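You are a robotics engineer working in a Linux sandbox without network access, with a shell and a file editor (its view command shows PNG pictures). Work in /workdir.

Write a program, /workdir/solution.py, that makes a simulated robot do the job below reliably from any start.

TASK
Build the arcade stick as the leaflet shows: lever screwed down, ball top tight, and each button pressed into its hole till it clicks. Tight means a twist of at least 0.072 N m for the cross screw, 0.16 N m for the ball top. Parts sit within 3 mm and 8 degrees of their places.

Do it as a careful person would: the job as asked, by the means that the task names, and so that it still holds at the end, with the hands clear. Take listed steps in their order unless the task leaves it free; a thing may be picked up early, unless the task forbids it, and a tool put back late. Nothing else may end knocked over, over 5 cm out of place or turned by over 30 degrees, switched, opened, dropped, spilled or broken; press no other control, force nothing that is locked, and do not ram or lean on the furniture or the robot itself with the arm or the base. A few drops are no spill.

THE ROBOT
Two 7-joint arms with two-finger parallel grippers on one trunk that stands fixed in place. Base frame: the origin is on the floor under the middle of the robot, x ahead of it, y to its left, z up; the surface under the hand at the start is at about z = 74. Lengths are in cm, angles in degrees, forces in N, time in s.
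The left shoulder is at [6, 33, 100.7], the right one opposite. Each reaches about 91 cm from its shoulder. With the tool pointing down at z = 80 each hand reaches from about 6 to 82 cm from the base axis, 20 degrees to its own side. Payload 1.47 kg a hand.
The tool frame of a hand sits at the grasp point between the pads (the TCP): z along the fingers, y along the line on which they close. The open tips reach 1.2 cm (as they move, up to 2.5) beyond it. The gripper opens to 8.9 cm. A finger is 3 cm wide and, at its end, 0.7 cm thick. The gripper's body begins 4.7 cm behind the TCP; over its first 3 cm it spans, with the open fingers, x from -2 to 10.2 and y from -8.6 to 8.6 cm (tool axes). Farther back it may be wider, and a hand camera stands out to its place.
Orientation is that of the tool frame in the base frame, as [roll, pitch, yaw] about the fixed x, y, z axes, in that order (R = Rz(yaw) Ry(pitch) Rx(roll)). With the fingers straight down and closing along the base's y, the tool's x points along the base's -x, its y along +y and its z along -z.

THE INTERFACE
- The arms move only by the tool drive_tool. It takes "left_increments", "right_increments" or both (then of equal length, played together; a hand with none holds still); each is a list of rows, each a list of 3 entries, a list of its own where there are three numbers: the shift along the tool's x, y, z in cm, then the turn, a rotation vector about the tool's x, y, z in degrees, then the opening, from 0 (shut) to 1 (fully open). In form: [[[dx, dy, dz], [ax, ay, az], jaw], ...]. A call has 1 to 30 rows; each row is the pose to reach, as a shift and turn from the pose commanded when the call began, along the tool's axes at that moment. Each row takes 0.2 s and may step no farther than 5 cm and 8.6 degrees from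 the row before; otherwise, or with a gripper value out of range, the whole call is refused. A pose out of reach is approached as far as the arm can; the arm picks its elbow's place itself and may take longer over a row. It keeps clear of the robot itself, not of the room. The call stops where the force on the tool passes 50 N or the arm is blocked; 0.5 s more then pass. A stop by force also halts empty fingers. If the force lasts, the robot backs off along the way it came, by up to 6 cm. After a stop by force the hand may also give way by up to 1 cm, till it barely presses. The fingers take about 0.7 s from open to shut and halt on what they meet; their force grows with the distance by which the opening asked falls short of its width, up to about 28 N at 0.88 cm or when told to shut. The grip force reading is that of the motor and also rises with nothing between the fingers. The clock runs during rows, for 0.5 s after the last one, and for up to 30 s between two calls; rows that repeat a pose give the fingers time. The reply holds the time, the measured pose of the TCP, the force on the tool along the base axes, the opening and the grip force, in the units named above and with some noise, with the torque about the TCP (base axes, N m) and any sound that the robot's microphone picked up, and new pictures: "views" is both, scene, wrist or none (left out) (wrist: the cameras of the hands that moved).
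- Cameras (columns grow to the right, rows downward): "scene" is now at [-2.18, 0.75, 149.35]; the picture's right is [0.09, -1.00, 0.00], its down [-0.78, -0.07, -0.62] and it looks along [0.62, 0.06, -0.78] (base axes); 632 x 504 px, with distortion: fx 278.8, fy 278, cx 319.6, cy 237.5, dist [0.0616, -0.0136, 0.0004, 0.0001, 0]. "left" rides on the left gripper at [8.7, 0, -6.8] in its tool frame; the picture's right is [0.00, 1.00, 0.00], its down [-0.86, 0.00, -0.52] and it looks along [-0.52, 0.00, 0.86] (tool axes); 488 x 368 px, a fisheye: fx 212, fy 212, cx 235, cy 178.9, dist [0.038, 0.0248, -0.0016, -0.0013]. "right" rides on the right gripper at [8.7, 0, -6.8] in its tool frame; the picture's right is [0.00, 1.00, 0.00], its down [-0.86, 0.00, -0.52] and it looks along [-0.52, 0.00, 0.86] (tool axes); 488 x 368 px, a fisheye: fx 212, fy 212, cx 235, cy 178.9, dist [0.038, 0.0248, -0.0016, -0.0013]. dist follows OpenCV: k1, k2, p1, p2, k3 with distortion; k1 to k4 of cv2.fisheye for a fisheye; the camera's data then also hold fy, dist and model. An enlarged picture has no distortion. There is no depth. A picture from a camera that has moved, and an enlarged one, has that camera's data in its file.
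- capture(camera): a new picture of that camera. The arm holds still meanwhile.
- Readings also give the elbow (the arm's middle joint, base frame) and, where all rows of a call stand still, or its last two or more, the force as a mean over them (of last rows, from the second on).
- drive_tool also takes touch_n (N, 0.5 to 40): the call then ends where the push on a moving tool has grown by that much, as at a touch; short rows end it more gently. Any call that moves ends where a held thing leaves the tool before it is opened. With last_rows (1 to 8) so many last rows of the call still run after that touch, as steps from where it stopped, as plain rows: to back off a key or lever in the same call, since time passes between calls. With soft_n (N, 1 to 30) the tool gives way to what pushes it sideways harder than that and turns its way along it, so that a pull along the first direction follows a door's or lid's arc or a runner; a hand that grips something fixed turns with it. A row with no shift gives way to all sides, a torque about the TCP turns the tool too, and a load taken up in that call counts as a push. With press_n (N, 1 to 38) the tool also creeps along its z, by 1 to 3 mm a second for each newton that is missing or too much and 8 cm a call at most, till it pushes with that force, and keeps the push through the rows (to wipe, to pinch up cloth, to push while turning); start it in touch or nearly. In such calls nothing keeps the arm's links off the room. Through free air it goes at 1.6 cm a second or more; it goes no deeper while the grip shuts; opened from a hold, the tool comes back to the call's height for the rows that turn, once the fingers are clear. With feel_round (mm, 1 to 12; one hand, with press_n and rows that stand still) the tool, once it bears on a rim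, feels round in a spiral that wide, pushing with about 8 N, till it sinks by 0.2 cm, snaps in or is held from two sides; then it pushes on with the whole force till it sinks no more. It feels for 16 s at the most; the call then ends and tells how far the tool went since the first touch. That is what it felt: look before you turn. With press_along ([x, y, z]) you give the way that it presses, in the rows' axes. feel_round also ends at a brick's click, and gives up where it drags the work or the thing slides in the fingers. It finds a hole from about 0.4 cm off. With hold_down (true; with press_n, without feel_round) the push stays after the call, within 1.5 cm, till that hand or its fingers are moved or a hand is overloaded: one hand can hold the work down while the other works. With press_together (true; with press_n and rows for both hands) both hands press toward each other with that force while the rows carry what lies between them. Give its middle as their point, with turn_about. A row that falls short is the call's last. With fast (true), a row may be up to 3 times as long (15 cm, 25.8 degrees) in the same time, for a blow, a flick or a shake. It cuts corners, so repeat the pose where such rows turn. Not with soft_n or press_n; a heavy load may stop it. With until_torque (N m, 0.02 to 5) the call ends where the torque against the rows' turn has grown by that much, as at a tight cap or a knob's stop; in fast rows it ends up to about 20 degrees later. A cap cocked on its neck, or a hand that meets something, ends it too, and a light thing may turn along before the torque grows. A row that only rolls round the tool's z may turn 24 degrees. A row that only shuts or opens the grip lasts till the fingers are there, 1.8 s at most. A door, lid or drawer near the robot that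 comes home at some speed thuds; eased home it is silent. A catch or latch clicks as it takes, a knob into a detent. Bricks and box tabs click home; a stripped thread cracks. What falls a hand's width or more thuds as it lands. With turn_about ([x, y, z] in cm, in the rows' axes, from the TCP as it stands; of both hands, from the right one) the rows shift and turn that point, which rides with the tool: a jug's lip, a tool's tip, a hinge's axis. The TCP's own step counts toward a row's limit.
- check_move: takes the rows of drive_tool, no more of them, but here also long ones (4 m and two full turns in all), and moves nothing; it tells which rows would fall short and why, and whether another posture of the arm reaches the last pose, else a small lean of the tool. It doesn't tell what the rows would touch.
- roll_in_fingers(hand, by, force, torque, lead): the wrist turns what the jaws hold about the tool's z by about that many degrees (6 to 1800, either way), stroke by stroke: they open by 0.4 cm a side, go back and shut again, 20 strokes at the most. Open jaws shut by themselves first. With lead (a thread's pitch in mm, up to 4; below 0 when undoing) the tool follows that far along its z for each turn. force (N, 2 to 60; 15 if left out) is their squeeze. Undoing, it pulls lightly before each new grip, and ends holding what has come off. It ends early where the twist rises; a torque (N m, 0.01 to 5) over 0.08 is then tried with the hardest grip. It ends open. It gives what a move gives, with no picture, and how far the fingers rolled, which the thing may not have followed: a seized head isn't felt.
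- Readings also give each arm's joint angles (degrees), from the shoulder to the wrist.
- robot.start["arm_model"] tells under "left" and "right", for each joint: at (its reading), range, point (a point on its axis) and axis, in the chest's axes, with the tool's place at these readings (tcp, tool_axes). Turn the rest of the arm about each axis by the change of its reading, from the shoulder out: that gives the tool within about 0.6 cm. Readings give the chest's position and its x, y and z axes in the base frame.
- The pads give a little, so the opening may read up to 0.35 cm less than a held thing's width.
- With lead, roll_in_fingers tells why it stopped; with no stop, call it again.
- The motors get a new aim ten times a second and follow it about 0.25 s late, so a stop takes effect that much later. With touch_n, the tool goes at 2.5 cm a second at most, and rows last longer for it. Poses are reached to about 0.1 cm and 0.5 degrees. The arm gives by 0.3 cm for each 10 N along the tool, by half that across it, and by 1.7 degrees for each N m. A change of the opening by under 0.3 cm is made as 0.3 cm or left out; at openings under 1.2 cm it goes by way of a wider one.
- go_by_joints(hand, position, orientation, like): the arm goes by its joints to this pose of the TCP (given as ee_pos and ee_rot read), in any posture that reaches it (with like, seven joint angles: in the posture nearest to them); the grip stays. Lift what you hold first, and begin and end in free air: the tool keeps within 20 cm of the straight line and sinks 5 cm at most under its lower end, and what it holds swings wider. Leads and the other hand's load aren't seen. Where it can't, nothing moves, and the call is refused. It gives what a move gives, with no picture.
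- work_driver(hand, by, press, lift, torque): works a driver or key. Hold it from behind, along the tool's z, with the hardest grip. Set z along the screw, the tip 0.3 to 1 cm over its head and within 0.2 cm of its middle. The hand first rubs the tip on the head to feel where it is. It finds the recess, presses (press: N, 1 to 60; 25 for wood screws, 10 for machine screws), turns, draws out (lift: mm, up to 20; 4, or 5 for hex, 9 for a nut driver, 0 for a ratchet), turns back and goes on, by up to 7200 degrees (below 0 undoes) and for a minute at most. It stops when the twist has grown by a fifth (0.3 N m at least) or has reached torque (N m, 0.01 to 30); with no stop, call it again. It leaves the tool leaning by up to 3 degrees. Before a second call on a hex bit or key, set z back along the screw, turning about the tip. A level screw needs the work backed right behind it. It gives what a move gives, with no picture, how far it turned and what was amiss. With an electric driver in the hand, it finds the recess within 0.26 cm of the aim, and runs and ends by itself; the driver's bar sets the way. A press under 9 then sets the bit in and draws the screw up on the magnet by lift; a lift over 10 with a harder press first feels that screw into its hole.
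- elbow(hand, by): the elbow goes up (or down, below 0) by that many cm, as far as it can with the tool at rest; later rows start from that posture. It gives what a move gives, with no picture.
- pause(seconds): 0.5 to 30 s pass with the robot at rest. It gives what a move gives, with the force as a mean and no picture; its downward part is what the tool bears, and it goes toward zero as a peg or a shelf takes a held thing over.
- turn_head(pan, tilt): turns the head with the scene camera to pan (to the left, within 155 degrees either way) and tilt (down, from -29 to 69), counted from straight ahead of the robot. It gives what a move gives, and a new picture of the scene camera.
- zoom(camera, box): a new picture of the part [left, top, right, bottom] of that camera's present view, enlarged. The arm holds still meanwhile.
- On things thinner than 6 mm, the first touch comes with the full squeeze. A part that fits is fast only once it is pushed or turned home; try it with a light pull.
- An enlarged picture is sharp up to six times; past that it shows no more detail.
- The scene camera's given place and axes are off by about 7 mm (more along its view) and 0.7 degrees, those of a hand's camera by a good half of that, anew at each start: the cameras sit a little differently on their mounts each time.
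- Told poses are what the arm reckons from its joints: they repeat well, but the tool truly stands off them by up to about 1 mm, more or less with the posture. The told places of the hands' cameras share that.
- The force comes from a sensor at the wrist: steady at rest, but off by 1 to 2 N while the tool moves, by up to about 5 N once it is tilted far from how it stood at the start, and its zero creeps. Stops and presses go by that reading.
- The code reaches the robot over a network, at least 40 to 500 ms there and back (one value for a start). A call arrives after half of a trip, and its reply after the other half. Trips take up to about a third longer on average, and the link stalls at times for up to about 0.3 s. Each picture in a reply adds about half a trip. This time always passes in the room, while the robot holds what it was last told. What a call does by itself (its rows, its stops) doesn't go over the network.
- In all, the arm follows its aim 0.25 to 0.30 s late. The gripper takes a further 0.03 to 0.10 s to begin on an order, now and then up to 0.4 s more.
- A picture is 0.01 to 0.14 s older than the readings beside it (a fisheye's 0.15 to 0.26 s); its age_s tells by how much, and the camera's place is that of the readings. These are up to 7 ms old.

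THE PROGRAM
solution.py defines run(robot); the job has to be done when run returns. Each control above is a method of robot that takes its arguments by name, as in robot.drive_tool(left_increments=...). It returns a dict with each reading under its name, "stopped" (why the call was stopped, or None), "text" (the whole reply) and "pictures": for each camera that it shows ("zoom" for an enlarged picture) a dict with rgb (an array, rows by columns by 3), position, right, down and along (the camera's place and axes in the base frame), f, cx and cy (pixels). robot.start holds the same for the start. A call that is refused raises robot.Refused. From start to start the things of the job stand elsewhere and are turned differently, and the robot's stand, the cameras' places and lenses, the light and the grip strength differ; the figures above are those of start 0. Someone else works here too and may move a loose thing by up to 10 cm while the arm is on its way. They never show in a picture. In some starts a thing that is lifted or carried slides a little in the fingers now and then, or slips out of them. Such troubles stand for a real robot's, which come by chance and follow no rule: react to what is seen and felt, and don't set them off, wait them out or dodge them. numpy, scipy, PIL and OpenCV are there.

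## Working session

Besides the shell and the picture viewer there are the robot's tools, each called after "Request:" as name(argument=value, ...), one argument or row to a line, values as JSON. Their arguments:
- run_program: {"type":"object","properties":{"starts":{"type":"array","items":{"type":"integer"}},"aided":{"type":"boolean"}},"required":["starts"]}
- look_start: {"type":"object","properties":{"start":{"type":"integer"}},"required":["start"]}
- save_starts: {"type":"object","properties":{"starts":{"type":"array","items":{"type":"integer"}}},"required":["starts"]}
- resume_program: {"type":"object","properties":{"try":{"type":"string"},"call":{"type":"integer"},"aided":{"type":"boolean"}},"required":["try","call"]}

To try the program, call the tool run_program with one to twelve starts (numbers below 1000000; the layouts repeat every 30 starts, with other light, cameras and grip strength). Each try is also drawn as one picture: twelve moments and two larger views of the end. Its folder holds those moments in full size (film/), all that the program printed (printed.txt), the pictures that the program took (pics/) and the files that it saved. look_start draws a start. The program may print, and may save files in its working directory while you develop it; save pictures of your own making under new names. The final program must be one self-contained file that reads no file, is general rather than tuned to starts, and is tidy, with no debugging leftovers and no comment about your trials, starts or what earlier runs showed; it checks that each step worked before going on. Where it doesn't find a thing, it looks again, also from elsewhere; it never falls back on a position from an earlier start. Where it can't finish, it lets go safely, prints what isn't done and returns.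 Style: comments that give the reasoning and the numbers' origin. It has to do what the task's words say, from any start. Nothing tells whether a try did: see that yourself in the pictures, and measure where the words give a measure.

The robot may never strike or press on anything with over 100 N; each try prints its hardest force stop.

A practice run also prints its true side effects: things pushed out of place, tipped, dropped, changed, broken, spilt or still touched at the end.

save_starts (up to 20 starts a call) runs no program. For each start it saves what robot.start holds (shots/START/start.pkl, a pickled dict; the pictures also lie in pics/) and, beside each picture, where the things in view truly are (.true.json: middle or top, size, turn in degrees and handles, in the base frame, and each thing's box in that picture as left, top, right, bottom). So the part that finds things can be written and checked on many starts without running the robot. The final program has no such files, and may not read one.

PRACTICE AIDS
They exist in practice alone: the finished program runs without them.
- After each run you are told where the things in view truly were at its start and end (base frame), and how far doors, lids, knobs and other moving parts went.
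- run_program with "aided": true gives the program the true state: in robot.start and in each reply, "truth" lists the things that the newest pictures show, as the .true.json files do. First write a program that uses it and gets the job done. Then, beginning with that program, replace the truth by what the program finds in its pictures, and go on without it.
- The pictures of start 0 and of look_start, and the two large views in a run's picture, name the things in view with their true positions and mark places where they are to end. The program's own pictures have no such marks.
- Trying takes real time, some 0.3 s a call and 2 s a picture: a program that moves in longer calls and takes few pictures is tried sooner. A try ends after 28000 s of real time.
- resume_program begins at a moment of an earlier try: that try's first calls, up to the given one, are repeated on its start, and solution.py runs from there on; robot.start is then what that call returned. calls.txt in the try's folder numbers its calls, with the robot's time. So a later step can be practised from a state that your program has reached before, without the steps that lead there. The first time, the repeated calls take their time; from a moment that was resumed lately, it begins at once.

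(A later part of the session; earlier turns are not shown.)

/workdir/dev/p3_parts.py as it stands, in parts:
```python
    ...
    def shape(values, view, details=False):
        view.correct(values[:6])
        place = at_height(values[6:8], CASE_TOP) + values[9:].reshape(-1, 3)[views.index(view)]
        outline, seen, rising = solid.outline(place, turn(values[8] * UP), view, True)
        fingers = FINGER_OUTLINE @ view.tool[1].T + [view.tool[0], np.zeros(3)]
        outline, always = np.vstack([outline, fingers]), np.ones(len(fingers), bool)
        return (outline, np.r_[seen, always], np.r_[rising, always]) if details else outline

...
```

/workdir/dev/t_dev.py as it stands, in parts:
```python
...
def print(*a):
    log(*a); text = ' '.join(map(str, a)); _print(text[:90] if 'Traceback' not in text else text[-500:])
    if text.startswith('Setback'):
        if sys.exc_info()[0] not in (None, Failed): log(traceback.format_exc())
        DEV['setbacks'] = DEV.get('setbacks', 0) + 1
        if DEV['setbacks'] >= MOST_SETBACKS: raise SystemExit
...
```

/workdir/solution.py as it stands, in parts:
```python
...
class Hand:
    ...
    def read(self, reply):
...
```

View /workdir/dev/end069.png

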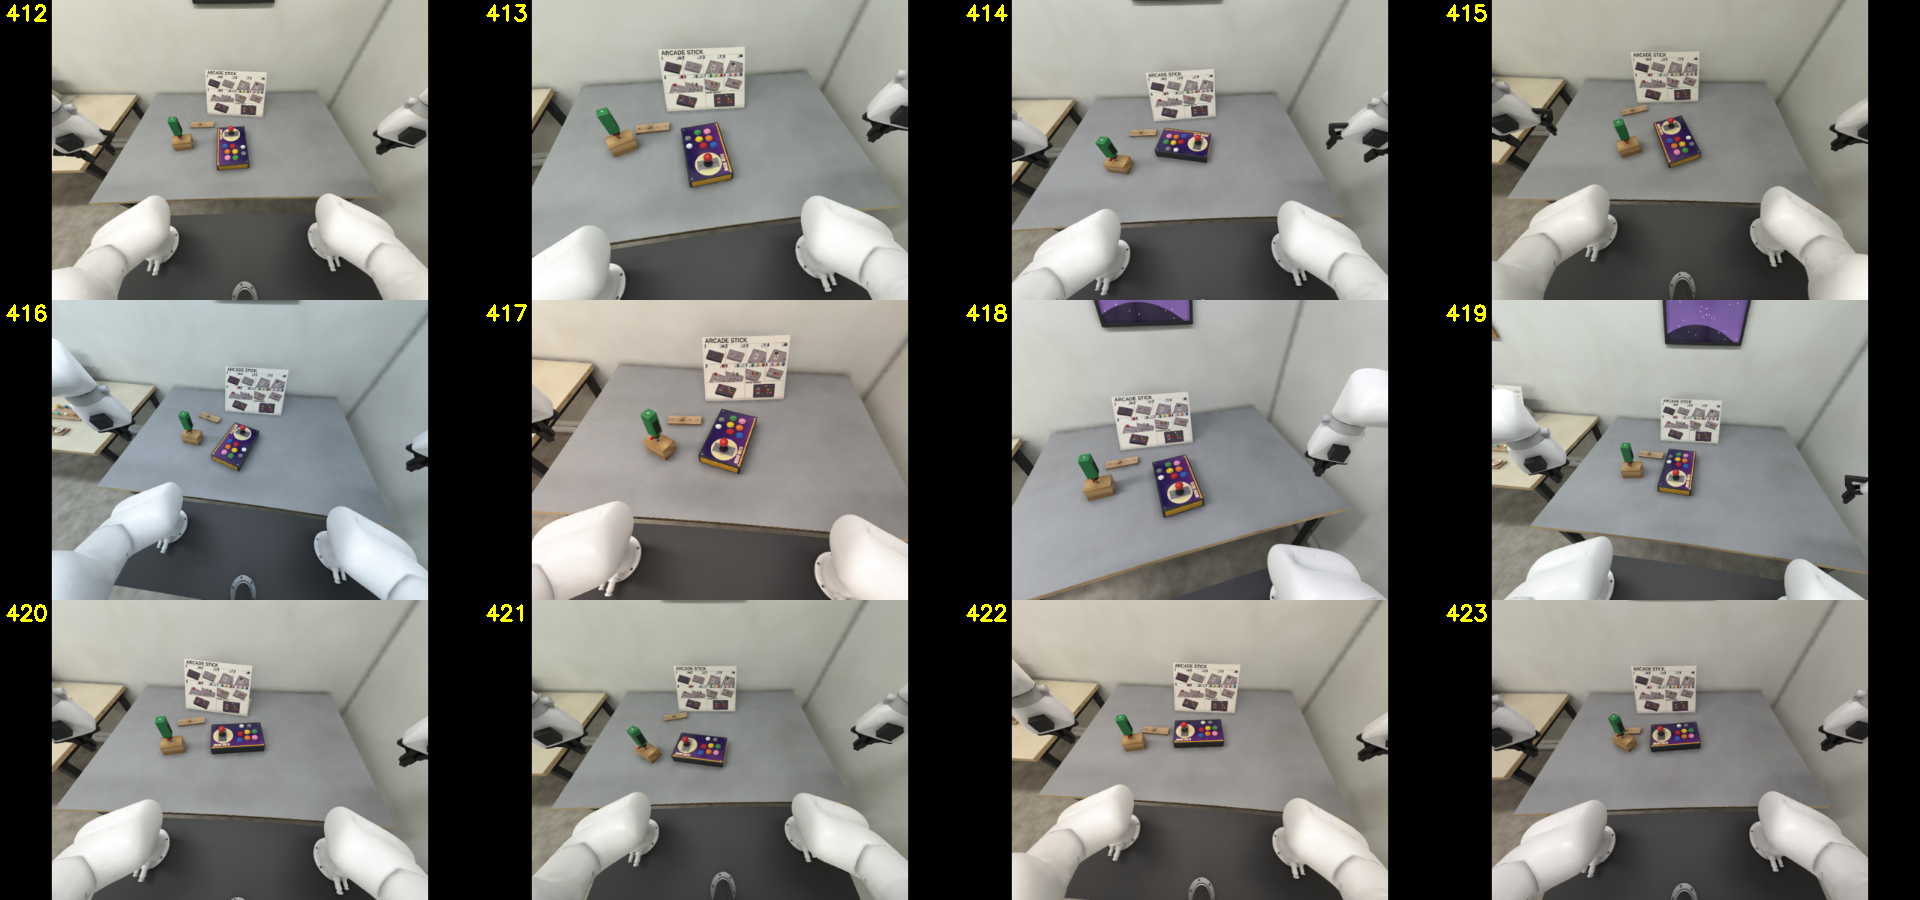

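View /workdir/runs/069_start423/film.png

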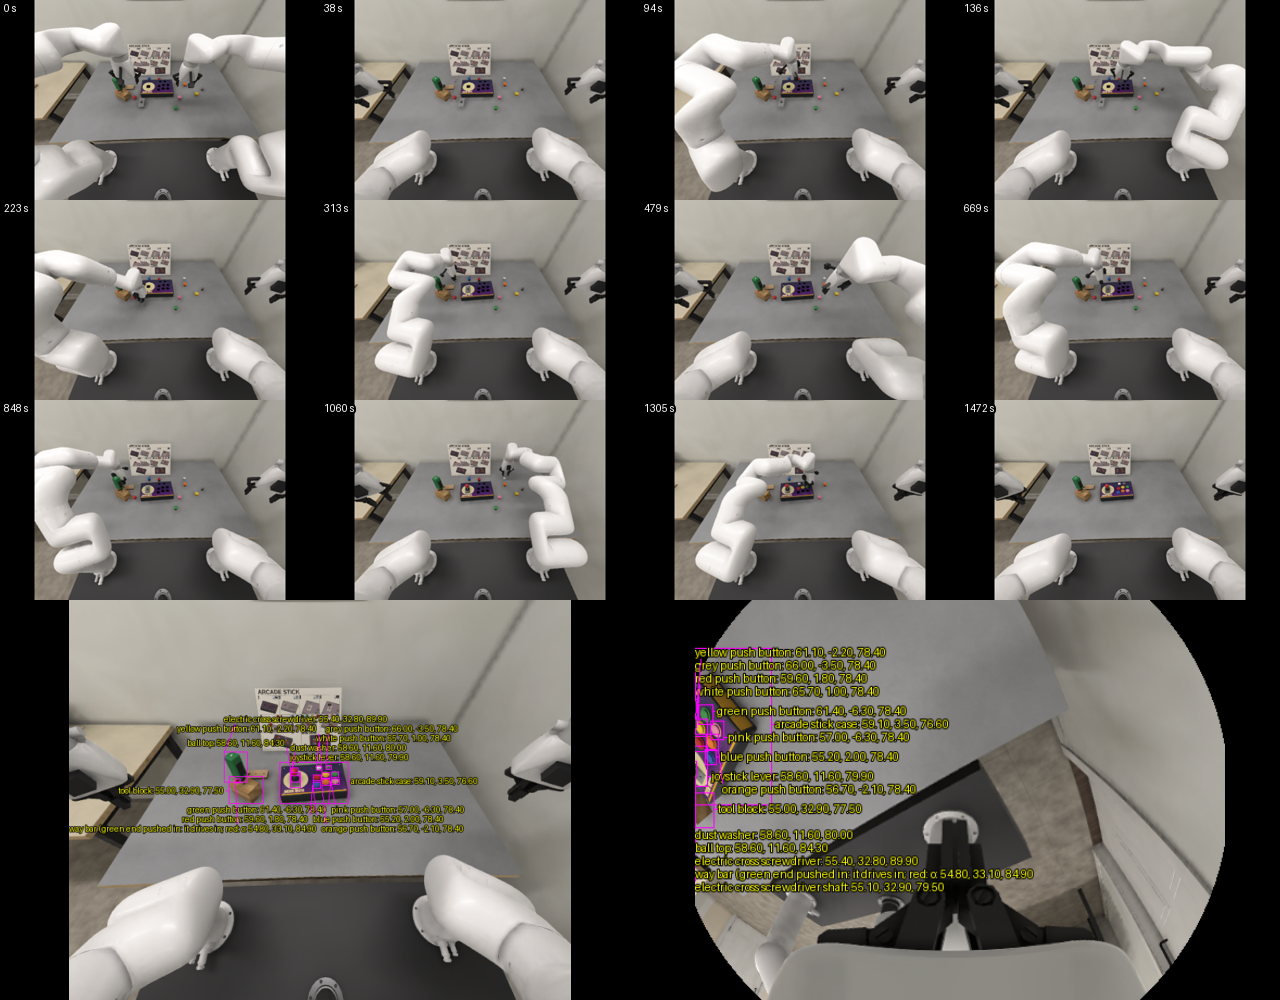

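```bash
cd /workdir; ls runs/069_start423/pics | grep png | tail -25; tail -25 runs/069_start423/calls.txt | cut -c1-200; grep -n "work_driver" runs/069_start423/calls.txt | cut -c1-400; grep -n "^def " solution.py | tail -40
```

```text
755_zoom.png
769_zoom.png
777_zoom.png
781_zoom.png
790_zoom.png
794_zoom.png
802_zoom.png
815_zoom.png
823_zoom.png
827_zoom.png
836_zoom.png
847_zoom.png
855_zoom.png
859_zoom.png
867_zoom.png
879_zoom.png
887_zoom.png
891_zoom.png
899_zoom.png
903_zoom.png
911_zoom.png
923_zoom.png
931_zoom.png
935_zoom.png
944_zoom.png
868 1438.2 s check_move
869 1440.3 s drive_tool
870 1441.5 s pause
871 1441.6 s zoom
872 1442.0 s check_move
873 1443.0 s drive_tool
874 1444.2 s pause
875 1444.3 s zoom
876 1445.5 s drive_tool
877 1446.8 s drive_tool
878 1449.7 s drive_tool
879 1451.4 s drive_tool
880 1452.9 s drive_tool
881 1454.8 s drive_tool
882 1456.0 s pause
883 1456.1 s zoom
884 1456.5 s check_move
885 1458.0 s drive_tool
886 1461.1 s drive_tool
887 1463.0 s drive_tool
888 1464.9 s drive_tool
889 1466.0 s drive_tool
890 1466.1 s check_move
891 1470.8 s drive_tool
892 1472.0 s go_by_joints
503:503 769.8 s work_driver
517:517 805.2 s work_driver
1851:def button_grip(name, leans):
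1881:def turning_grip(name, tilt):
1897:def grip_for(bench, name, grips):
1909:def merits(hand, positions, tools, width, rise, load=NOTHING, skip=()):
1943:def best_way(bench, name, grip, targets):
1963:def close_on(bench, name, grip, hand, lean, k):
1989:def lift(bench, name, grip, hand, lean, k):
2008:def take(bench, name, grip, targets):
2020:def let_go(hand, rise):
2027:def resting_places(bench, name, user, tilt, drop=0.0):
2047:def set_down(bench, hand, targets):
2066:def carry_over(bench, name, grip, targets):
2076:def shunt(bench, name, user):
2087:def push_case_from(bench, name):
2120:def make_room(bench, name, user):
2128:def turn_over(bench, name, user, goal):
2143:def fetch(bench, name, targets):
2187:def line_up(bench, hand, mating, mouth, aim):
2200:def insert(bench, hand, mating, mouth, aim):
2232:def reach_to_spare(bench, origins, axes):
2243:def best_pinch(bench, shift, skip):
2258:def plan_slide(bench):
2280:def bring_case_within_reach(bench):
2314:def on_case(bench, hand, point):
2326:def fit_part(bench, name, mating, point):
2334:def leave_seated(bench, hand):
2343:def set_lever_in(bench, name):
2349:def stand_screw_up(bench, hand):
2398:def set_screw_in(bench, name):
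2419:def drive_screw(bench, name):
2442:def put_driver_back(bench):
2463:def put_washer_on(bench, name):
2468:def grip_ball_on_shaft(bench):
2490:def screw_ball_on(bench, name):
2504:def set_button_in(bench, name):
2510:def press_button(bench, name):
2542:def free_hands(bench):
2559:def mishaps(bench):
2564:def persist(bench, step, *arguments):
2586:def run(robot):
```

```bash
cd /workdir; sed -n 2398,2610p solution.py; python3 - <<'E'
import cv2,glob,numpy as np,re,os
ims=[]
for s in range(412,424):
    d=f'runs/069_start{s}'
    calls=[l.split() for l in open(d+'/calls.txt') if l.strip() and l.split()[0].isdigit()]
    wd=[int(c[0]) for c in calls if c[-1]=='work_driver']
    z=sorted(glob.glob(d+'/pics/*_zoom.png'),key=lambda f:int(os.path.basename(f).split('_')[0]))
    print(s,wd,len(z),z[-1])
E
```

```text
def set_screw_in(bench, name):
    point, (origin, axes) = SEATS[name], bench.pose('case')
    # The screw will be swung by about 75 degrees between the fingers, which the plan has to allow for.
    slanted = np.array([tipped(yaw, 75) for yaw in ALL_ROUND])
    hand = fetch(bench, name, Targets(origin + axes @ point + 0.8 * UP, slanted, 3.5))
    stand_screw_up(bench, hand)
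    mouth, sight_case = on_case(bench, hand, point)

    def aim():
        hole, axes = sight_case()
        view = hand.camera.look(hole, 1.5)
        _, hole, _ = search(view, PLATE_HOLE, [(hole, axes)], 0.25, 0.02)
        hole, _, share = settle([view], PLATE_HOLE, hole, axes, 0.1 * LEVEL, [], (0.05, 0.03))
        return (hole, axes) if share > LEAST_SHARE else mouth()

    insert(bench, hand, Mating(-SCREW_LENGTH, 0.75, 0.5, up=1.6, back=0.8), mouth, aim)
    # Let go before it stands on the thread, which is about 0.87 down, it may topple.
    hand.shift(-0.3 * UP, step=0.1, touch_n=3)
    leave_seated(bench, hand)


def drive_screw(bench, name):
    if name not in bench.placed:
        set_screw_in(bench, name)
    # A screw that stands loose in its hole has the top of its head 0.95 above the plate.
    mating, point = Mating(0, 0, 0, up=1.6, back=0.8, yaws=range(0, 360, 30)), SEATS[name] + 0.95 * UP
    origin, axes = bench.pose('case')
    hand = bench.left if bench.left.held else bench.right if bench.right.held else fetch(
        bench, 'driver', mating.targets(origin + axes @ point, axes))
    for nudge in 2.5 * NUDGES[1:6]:
        position, tool = line_up(bench, hand, mating, *on_case(bench, hand, point))
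        position = position + nudge @ [heading(bearing(tool[:, 0]) + a) for a in (0, 90)]
        hand.move(position + 1.2 * UP, tool)
        hand.move(position + 0.7 * UP, tool)
        # The driver's own clutch lets go at 0.3 N m or more, well over the 0.072 that are asked for.
        hand.heard = ''
        reply = hand.read(bench.robot.work_driver(hand=hand.name, by=7200, press=12, lift=4))
        hand.move(at_height(hand.position, position[2] + 2.5), tool)
        if 'twist' in str(reply['stopped']) and 'click' in hand.heard:
            return
    bench.placed.remove(name)       # the bit may have flicked it out, so it has to be looked for
    raise Failed(f'the {name} could not be driven home')


def put_driver_back(bench):
    for hand in bench.hands:
        if hand.held and hand.held.name == 'driver':
            def mouth():
                origin, axes = bench.pose('block')
                return origin + BLOCK_HEIGHT * UP, axes if axes[:, 1] @ bench.green_side > 0 else turn(180 * UP) @ axes

            def aim():
                bench.sight(hand, 'block')
                return mouth()

            depth = TABLE + BLOCK_HEIGHT - DRIVER_TIP
            insert(bench, hand, Mating(0, depth + 0.1, depth - 0.5, up=2.5, back=2.5, yaws=(0,), force=9), mouth, aim)
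            pose = hand.held.pose(hand)
            let_go(hand, 7)
            bench.put('driver', *pose)


SHAFT_TOP = SEATS['lever'] + LEVER_HEIGHT * UP


def put_washer_on(bench, name):
    # It is let go 1.6 above its seat, where leaning fingers still clear the screws' heads.
    leave_seated(bench, fit_part(bench, name, Mating(-0.2, 2.1, 1.4, up=2, back=3, feel=True), SHAFT_TOP))


def grip_ball_on_shaft(bench):
    """Shuts a hand on the ball where the thread begins, which is 0.45 inside its hole. Returns the hand."""
    origin, axes = bench.pose('ball')
    if level_gap(origin, bench.seat('ball')[0]) < 0.5:
        targets = Targets(origin, np.array([tipped(yaw, 0) for yaw in ALL_ROUND]), 1.0)
        way = best_way(bench, 'ball', FITTING_GRIPS['ball'], targets)
        if way is None:
            raise Failed('the ball top cannot be reached on the shaft')
        close_on(bench, 'ball', *way)
        return way[1]
    try:
        hand = fit_part(bench, 'ball', Mating(-BALL_FLAT, 0.7, 0.28, up=2, back=3), SHAFT_TOP)
    except WouldNotGoIn:
        # Its hole may lie askew, yet too low to be seen. Two quarter turns bring it up, whichever way it lay.
        free_hands(bench)
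        for tilt in (85, 170):
            turn_over(bench, 'ball', bench.nearer_hand(bench.middle('ball')), tilt)
        raise
    hand.part_with()
    return hand


def screw_ball_on(bench, name):
    hand = grip_ball_on_shaft(bench)
    bench.forget(name)
    for _ in range(4):
        # 0.16 N m are asked for; the rest covers the error of the wrist's sensor.
        reply = hand.read(bench.robot.roll_in_fingers(hand=hand.name, by=1800, force=15, torque=0.25, lead=1.0))
        if 'twist' in str(reply['stopped']):
            break
    hand.set_opening(5)
    hand.shift(4.5 * UP)
    if 'twist' not in str(reply['stopped']) or not bench.confirm(hand, name):
        raise Failed('the ball top did not screw down')


def set_button_in(bench, name):
    # Its foot is rounded off by 0.4, so from about that depth on it finds its way. It is let go with the
    # fingertips 1 above the case, over the caps of its neighbours.
    leave_seated(bench, fit_part(bench, name, Mating(0, 0.8, 0.35, up=2, back=3, force=5), BUTTON_HOLES[name][0]))


def press_button(bench, name):
    cap = bench.seat(name)[0] + BUTTON_HEIGHT * UP
    tools = np.array([tool_axes(facing) for facing in ALL_ROUND])
    positions = np.tile(cap + tip_reach(0) * UP, (len(tools), 1))
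    options = [(merit - 0.02 * level_gap(hand.position, cap), hand, tool)
               for hand in bench.hands for merit, tool in zip(merits(hand, positions, tools, 0, 3), tools)]
    merit, hand, tool = max(options, key=lambda option: option[0])
    if merit == -np.inf:
        raise Failed(f'the {name} button is out of reach')
    hand.opening, hand.heard = 0, ''
    hand.go(positions[0] + 3 * UP, tool, 3.5)
    hand.lower(positions[0] - 0.5 * UP, tool, slowly=1.2, touch_n=4)
    if not -0.45 < hand.position[2] - positions[0, 2] < 0.7:
        raise Failed(f'the {name} button is not under the fingers')
    # Push fits take up to about 35 N, and more under a sideways load. Beyond the 38 N that can be asked for,
    # it goes on by steps that add 4 N at most (the arm gives 0.3 cm for 10 N), short of the stop at 50 N.
    for force in (15, 26, 33, 38, *[None] * 6):
        if 'snap' in hand.heard or 'click' in hand.heard:
            break
        # An arm that presses down also pushes sideways, so it eases off by what that bends it: 0.15 cm for 10 N.
        eased = hand.position + 0.015 * hand.force * [1, 1, 0]
        if force:
            hand.drive([eased] * 6, [hand.axes] * 6, press_n=force)
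        elif np.linalg.norm(hand.force) < 46:
            hand.move(eased - 0.12 * UP)
    hand.shift(3 * UP)
    if 'snap' not in hand.heard and 'click' not in hand.heard:
        raise Failed(f'the {name} button did not click')


# ---------------------------------------------------------------- the whole job

def free_hands(bench):
    """After a mishap: backs off, and puts away whatever is still held."""
    for hand in bench.hands:
        hand.check_hold()
        if hand.position[2] < 100:
            hand.shift(4 * UP, touch_n=10)
        if hand.held and hand.held.name == 'driver':
            put_driver_back(bench)
        elif hand.held:
            if hand.held.name in SCREWS:
                hand.held.origin, hand.held.axes = hand.held.as_taken       # on its tip it mostly topples by itself
            set_down(bench, hand, resting_places(bench, hand.held.name, hand, hand.held.tilt))


SEATING_STEPS = (set_lever_in, set_screw_in, put_washer_on, set_button_in)


def mishaps(bench):
    """What a step can end in. A fit that has nothing to go on raises a ValueError."""
    return Failed, ValueError, bench.robot.Refused


def persist(bench, step, *arguments):
    """Does a step. After a mishap it frees the hands, looks the table over again and starts the step anew."""
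    mishap = None
    for _ in range(8):
        try:
            if mishap:
                try:
                    free_hands(bench)
                except Failed:
                    bench.survey()
                    free_hands(bench)
                if step != Bench.survey:
                    bench.survey()
            if step in SEATING_STEPS and arguments[0] in bench.placed:
                return None     # it has fallen right into its place
            return step(bench, *arguments)
        except mishaps(bench) as failure:
            mishap = failure
            print(f'Setback: {mishap}.')
    raise mishap


def run(robot):
    bench = Bench(robot)
    steps = [('find the parts', Bench.survey), ('bring the case within reach', bring_case_within_reach),
             ('set the lever in', set_lever_in, 'lever')]
    steps += [(f'set the {name} in', set_screw_in, name) for name in SCREWS]
    steps += [(f'drive the {name}', drive_screw, name) for name in SCREWS]
    steps += [('put the driver back', put_driver_back), ('put the washer on', put_washer_on, 'washer'),
              ('screw the ball top on', screw_ball_on, 'ball')]
    for name in BUTTON_HOLES:
        steps += [(f'set the {name} button in', set_button_in, name),
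                  (f'press the {name} button home', press_button, name)]
    try:
        while steps:
            persist(bench, *steps[0][1:])
            steps.pop(0)
        print('The arcade stick is built.')
    except mishaps(bench):
        print('Not done: ' + '; '.join(step[0] for step in steps) + '.')
        try:
            free_hands(bench)
        except mishaps(bench) as failure:
            print(f'Still in the hand: {failure}.')
    for hand in bench.hands:
        with contextlib.suppress(Failed):
            hand.rest()
412 [491, 505] 148 runs/069_start412/pics/910_zoom.png
413 [316, 330] 115 runs/069_start413/pics/764_zoom.png
414 [466, 480] 156 runs/069_start414/pics/940_zoom.png
415 [289, 303] 134 runs/069_start415/pics/809_zoom.png
416 [307, 321] 115 runs/069_start416/pics/754_zoom.png
417 [420, 434] 146 runs/069_start417/pics/873_zoom.png
418 [343, 357] 115 runs/069_start418/pics/761_zoom.png
419 [437, 451] 148 runs/069_start419/pics/903_zoom.png
420 [362, 376] 117 runs/069_start420/pics/768_zoom.png
421 [307, 321] 112 runs/069_start421/pics/710_zoom.png
422 [493, 507] 153 runs/069_start422/pics/912_zoom.png
423 [503, 517] 161 runs/069_start423/pics/944_zoom.png
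```

```bash
cd /workdir; python3 - <<'E'
import cv2,glob,numpy as np,re,os
ims=[]
for s in range(412,424):
    d=f'runs/069_start{s}'
    calls=[l.split() for l in open(d+'/calls.txt') if l.strip() and l.split()[0].isdigit()]
    zc=[int(c[0]) for c in calls if c[-1]=='zoom']
    wd=[int(c[0]) for c in calls if c[-1]=='work_driver']
    rf=[int(c[0]) for c in calls if c[-1]=='roll_in_fingers']
    z=sorted(glob.glob(d+'/pics/*_zoom.png'),key=lambda f:int(os.path.basename(f).split('_')[0]))
    k=next(i for i,c in enumerate(zc) if c>rf[-1])
    print(s,len(zc),len(z),rf,z[k])
    im=cv2.imread(z[k]); im=cv2.resize(im,(400,400*im.shape[0]//im.shape[1]))
    o=np.zeros((400,400,3),np.uint8); o[:min(400,im.shape[0])]=im[:400]
    cv2.putText(o,str(s),(5,20),0,0.7,(0,255,255),2); ims.append(o)
cv2.imwrite('dev/end069b.png',np.vstack([np.hstack(ims[i*4:i*4+4]) for i in range(3)]))
E
```

```text
412 148 148 [590, 591] runs/069_start412/pics/654_zoom.png
413 115 115 [431, 432] runs/069_start413/pics/489_zoom.png
414 156 156 [604, 605] runs/069_start414/pics/664_zoom.png
415 134 134 [376, 377] runs/069_start415/pics/428_zoom.png
416 115 115 [438, 439] runs/069_start416/pics/493_zoom.png
417 146 146 [521, 522] runs/069_start417/pics/579_zoom.png
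418 115 115 [433, 434] runs/069_start418/pics/488_zoom.png
419 148 148 [539, 540] runs/069_start419/pics/600_zoom.png
420 117 117 [449, 450] runs/069_start420/pics/504_zoom.png
421 112 112 [394, 395] runs/069_start421/pics/447_zoom.png
422 153 153 [593, 594] runs/069_start422/pics/651_zoom.png
423 161 161 [603, 604] runs/069_start423/pics/662_zoom.png
```

View /workdir/dev/end069b.png

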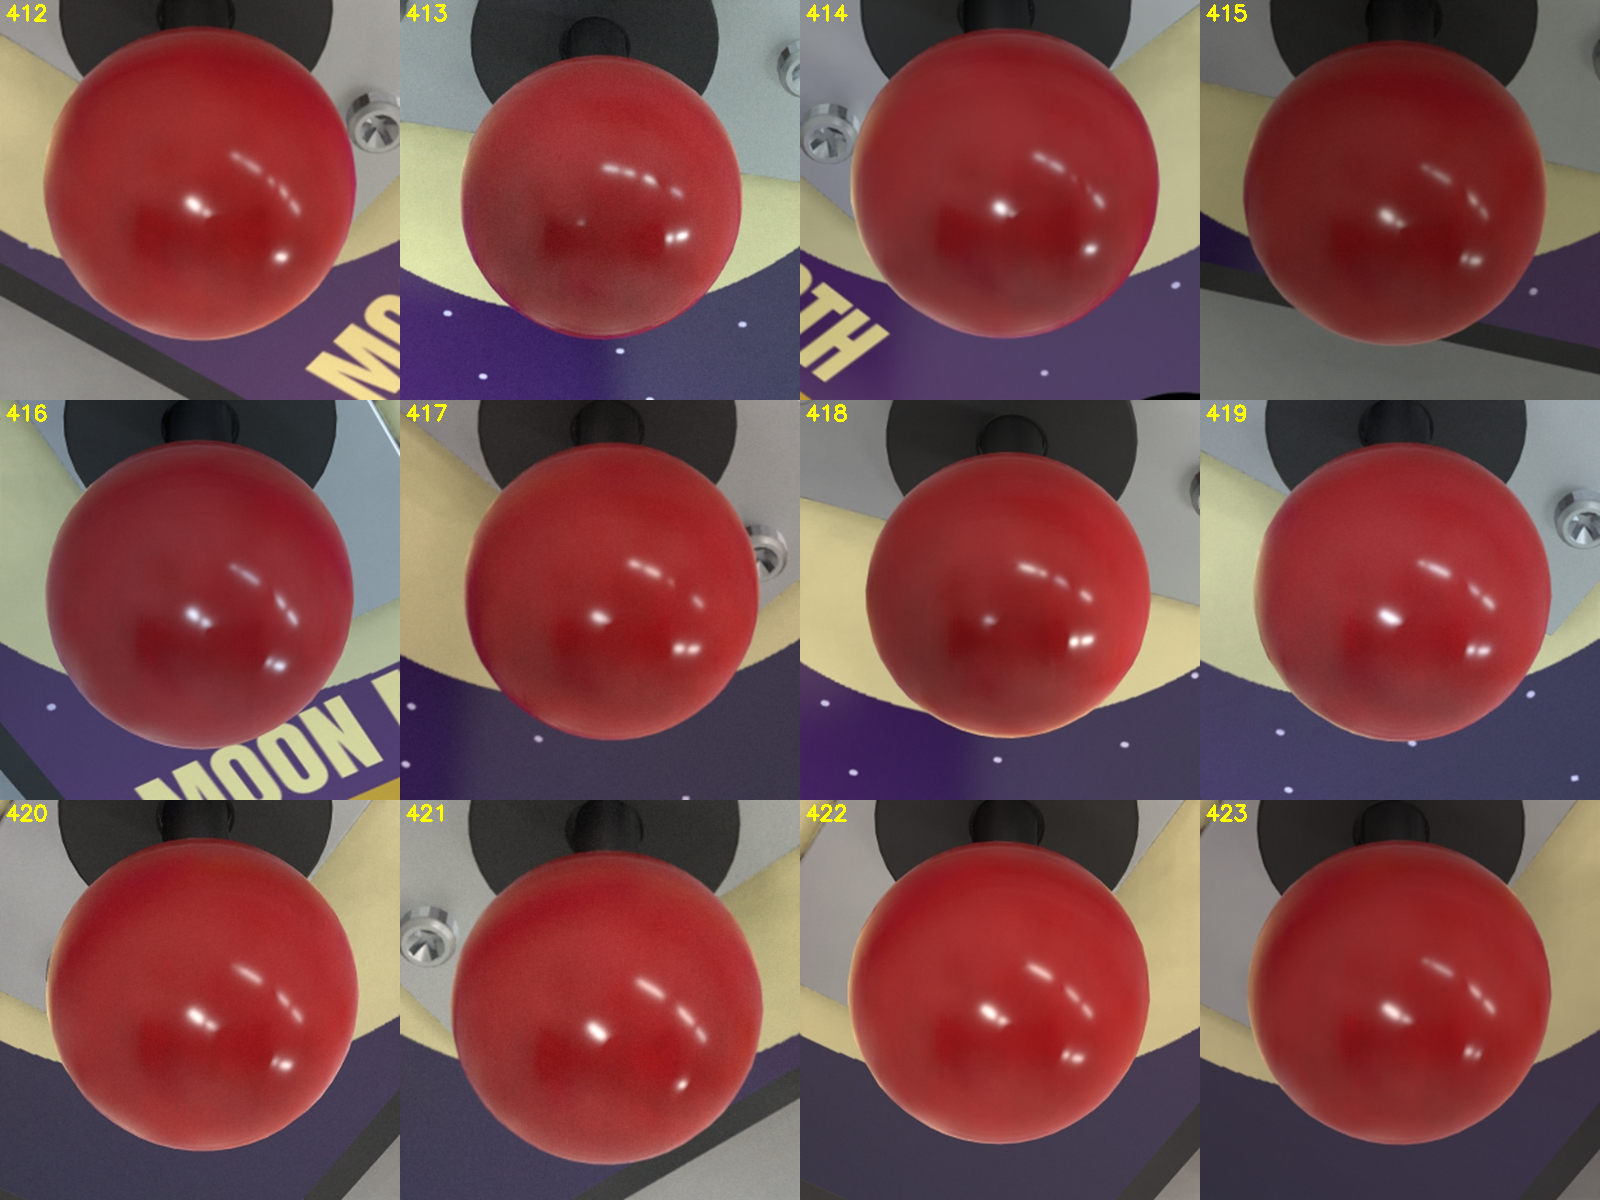

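```bash
cd /workdir; md5sum solution.py; python3 - <<'E'
import cv2,glob,numpy as np,re,os,json
for s in (412,423):
    d=f'runs/069_start{s}'
    calls=[l.split() for l in open(d+'/calls.txt') if l.strip() and l.split()[0].isdigit()]
    zc=[int(c[0]) for c in calls if c[-1]=='zoom']
    wd=[int(c[0]) for c in calls if c[-1]=='work_driver']
    rf=[int(c[0]) for c in calls if c[-1]=='roll_in_fingers']
    z=sorted(glob.glob(d+'/pics/*_zoom.png'),key=lambda f:int(os.path.basename(f).split('_')[0]))
    ims=[]
    for c,f in zip(zc,z):
        if wd[-1]<c<rf[0]:
            im=cv2.imread(f); im=cv2.resize(im,(260,260)); cv2.putText(im,os.path.basename(f)[:3],(5,20),0,0.6,(0,255,255),2); ims.append(im)
    while len(ims)%7: ims.append(np.zeros((260,260,3),np.uint8))
    g=np.vstack([np.hstack(ims[i:i+7]) for i in range(0,len(ims),7)])
    cv2.imwrite(f'dev/end069c_{s}.png',g); print(g.shape)
    print(open(z[-1].replace('.png','.json')).read()[:600])
E
for s in $(seq 412 423); do echo "== $s"; cat runs/069_start$s/printed.txt; done
```

```text
170899b1f9a4bf5a34661ae2ab68aa5c  solution.py
(780, 1820, 3)
{"position": [50.96, 13.67, 93.58], "right": [0.617, -0.7869, -0.0121], "down": [-0.6708, -0.5339, 0.5149], "along": [-0.4116, -0.3095, -0.8572], "f": 1605.3, "cx": 303.8, "cy": 107.9, "age_s": 0.244}
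(780, 1820, 3)
{"position": [65.56, -2.47, 93.63], "right": [0.4171, -0.9088, -0.0125], "down": [-0.774, -0.3623, 0.5193], "along": [-0.4765, -0.2069, -0.8545], "f": 1605.3, "cx": 212.2, "cy": 159.1, "age_s": 0.227}
== 412
Setback: the fingers did not get hold of the first screw.
The arcade stick is built.
== 413
The arcade stick is built.
== 414
Setback: the lever has slipped out of the fingers.
The arcade stick is built.
== 415
Setback: the white has slipped out of the fingers.
The arcade stick is built.
== 416
The arcade stick is built.
== 417
Setback: the lever is not where it was.
The arcade stick is built.
== 418
The arcade stick is built.
== 419
Setback: the first screw is not where it was.
The arcade stick is built.
== 420
The arcade stick is built.
== 421
The arcade stick is built.
== 422
Setback: the first screw has slipped out of the fingers.
The arcade stick is built.
== 423
Setback: the second screw has slipped out of the fingers.
The arcade stick is built.
```

View /workdir/dev/end069c_423.png

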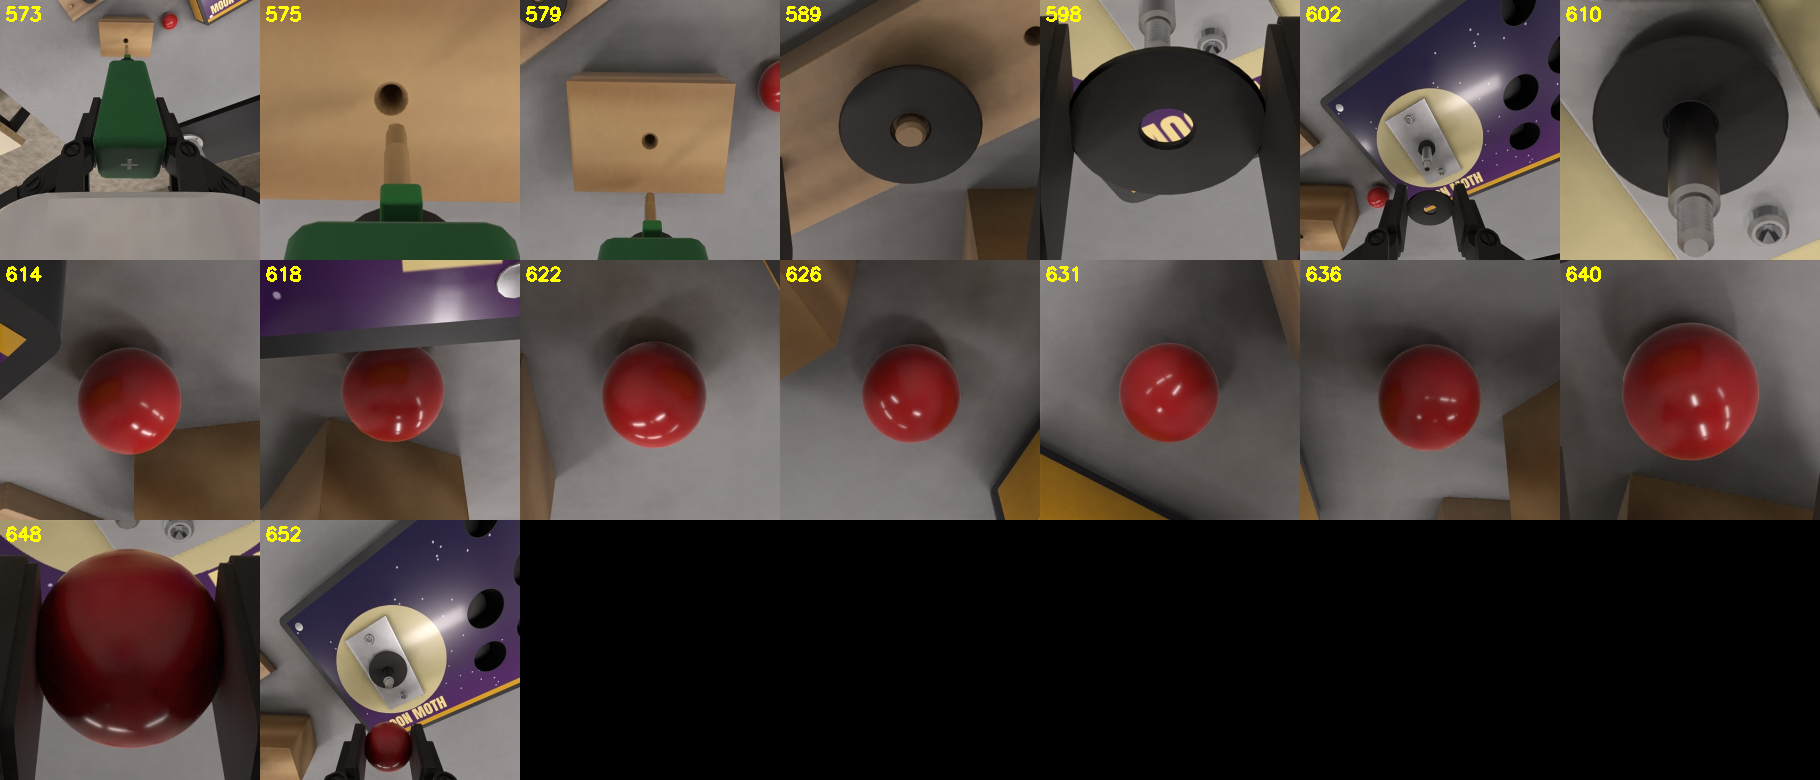

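```bash
cd /workdir; python3 - <<'E'
import cv2,glob,numpy as np,os
ims=[]
for s in range(412,424):
    d=f'runs/069_start{s}'
    calls=[l.split() for l in open(d+'/calls.txt') if l.strip() and l.split()[0].isdigit()]
    zc=[int(c[0]) for c in calls if c[-1]=='zoom']
    rf=[int(c[0]) for c in calls if c[-1]=='roll_in_fingers']
    z=sorted(glob.glob(d+'/pics/*_zoom.png'),key=lambda f:int(os.path.basename(f).split('_')[0]))
    f=[f for c,f in zip(zc,z) if c<rf[0]][-1]
    im=cv2.imread(f); h,w=im.shape[:2]; r=int(0.24*min(h,w)); cy=int(0.55*h)
    im=cv2.resize(im[cy-r:cy+r,w//2-r:w//2+r],(420,420),interpolation=cv2.INTER_CUBIC)
    cv2.putText(im,str(s),(5,20),0,0.7,(0,255,255),2); ims.append(im)
cv2.imwrite('dev/end069d.png',np.vstack([np.hstack(ims[i*4:i*4+4]) for i in range(3)]))
E
```

```text
(no output)
```

View /workdir/dev/end069d.png

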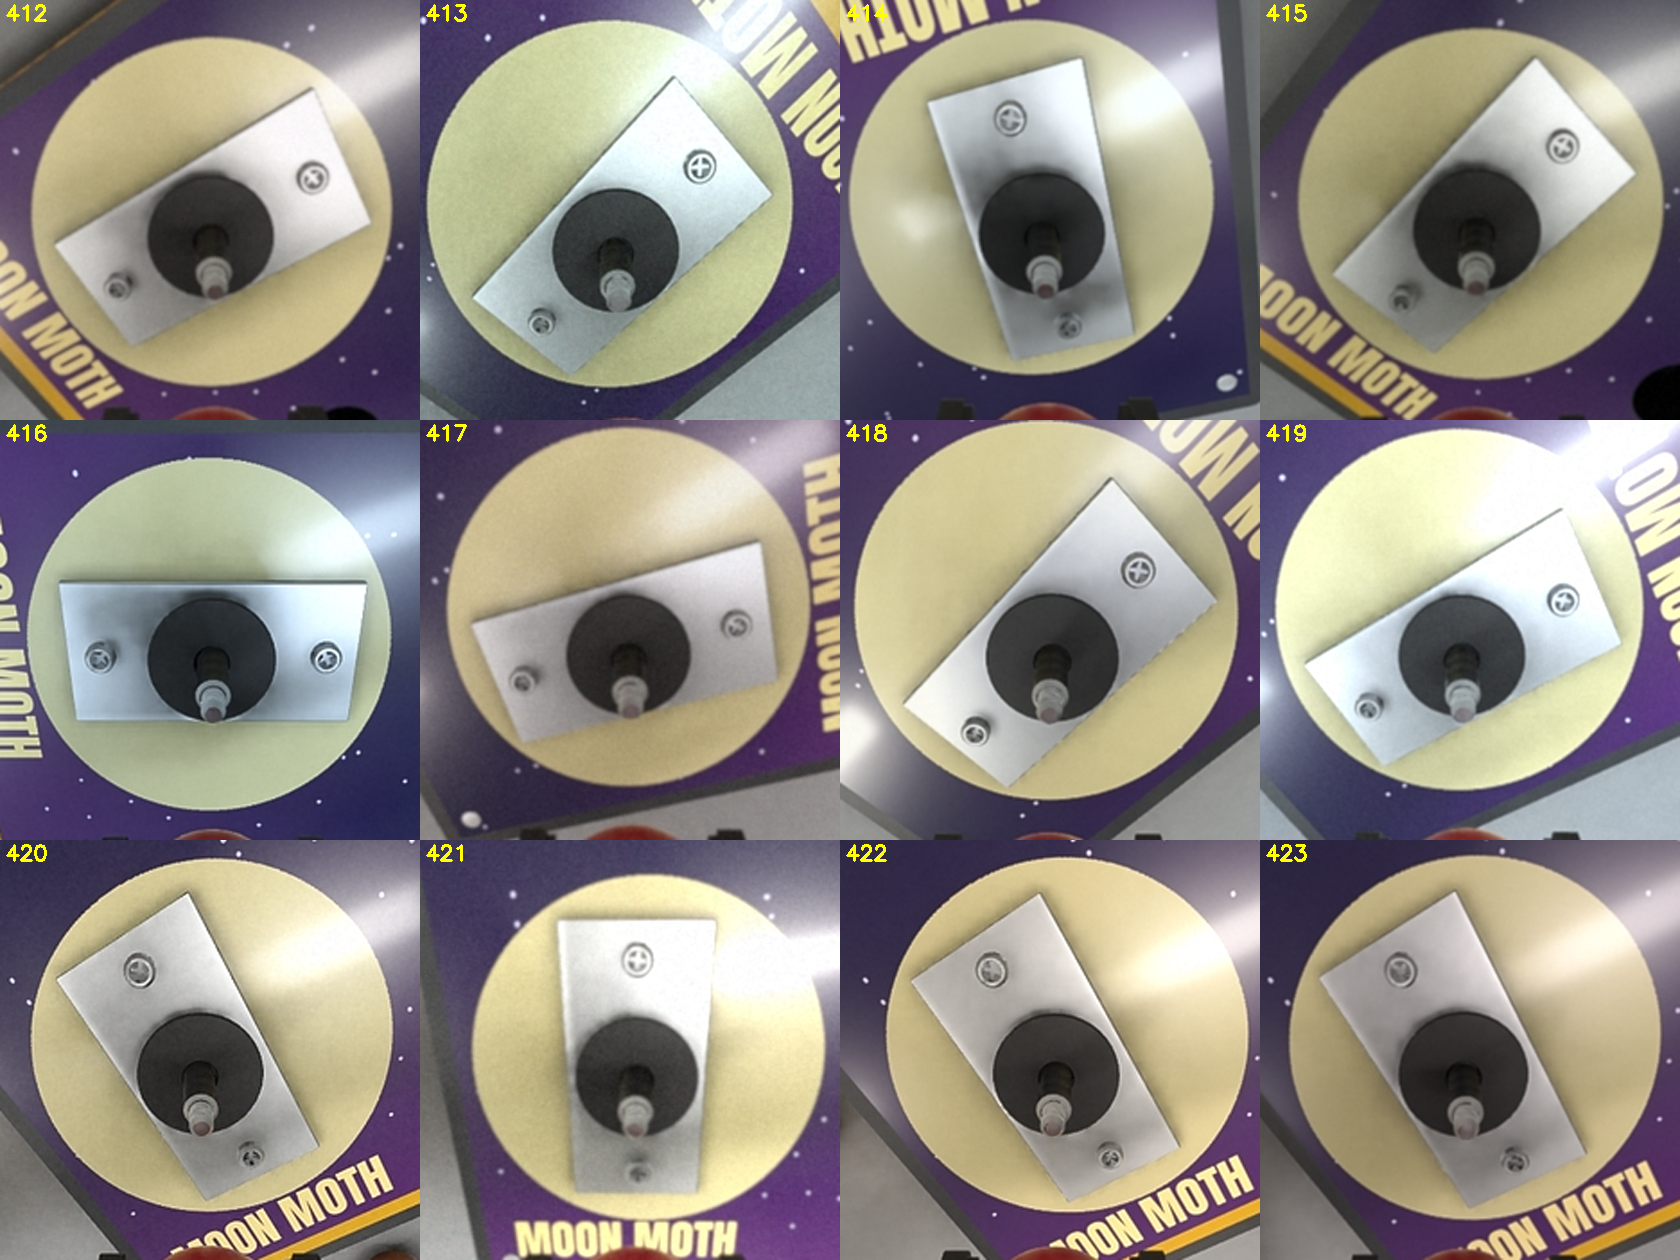

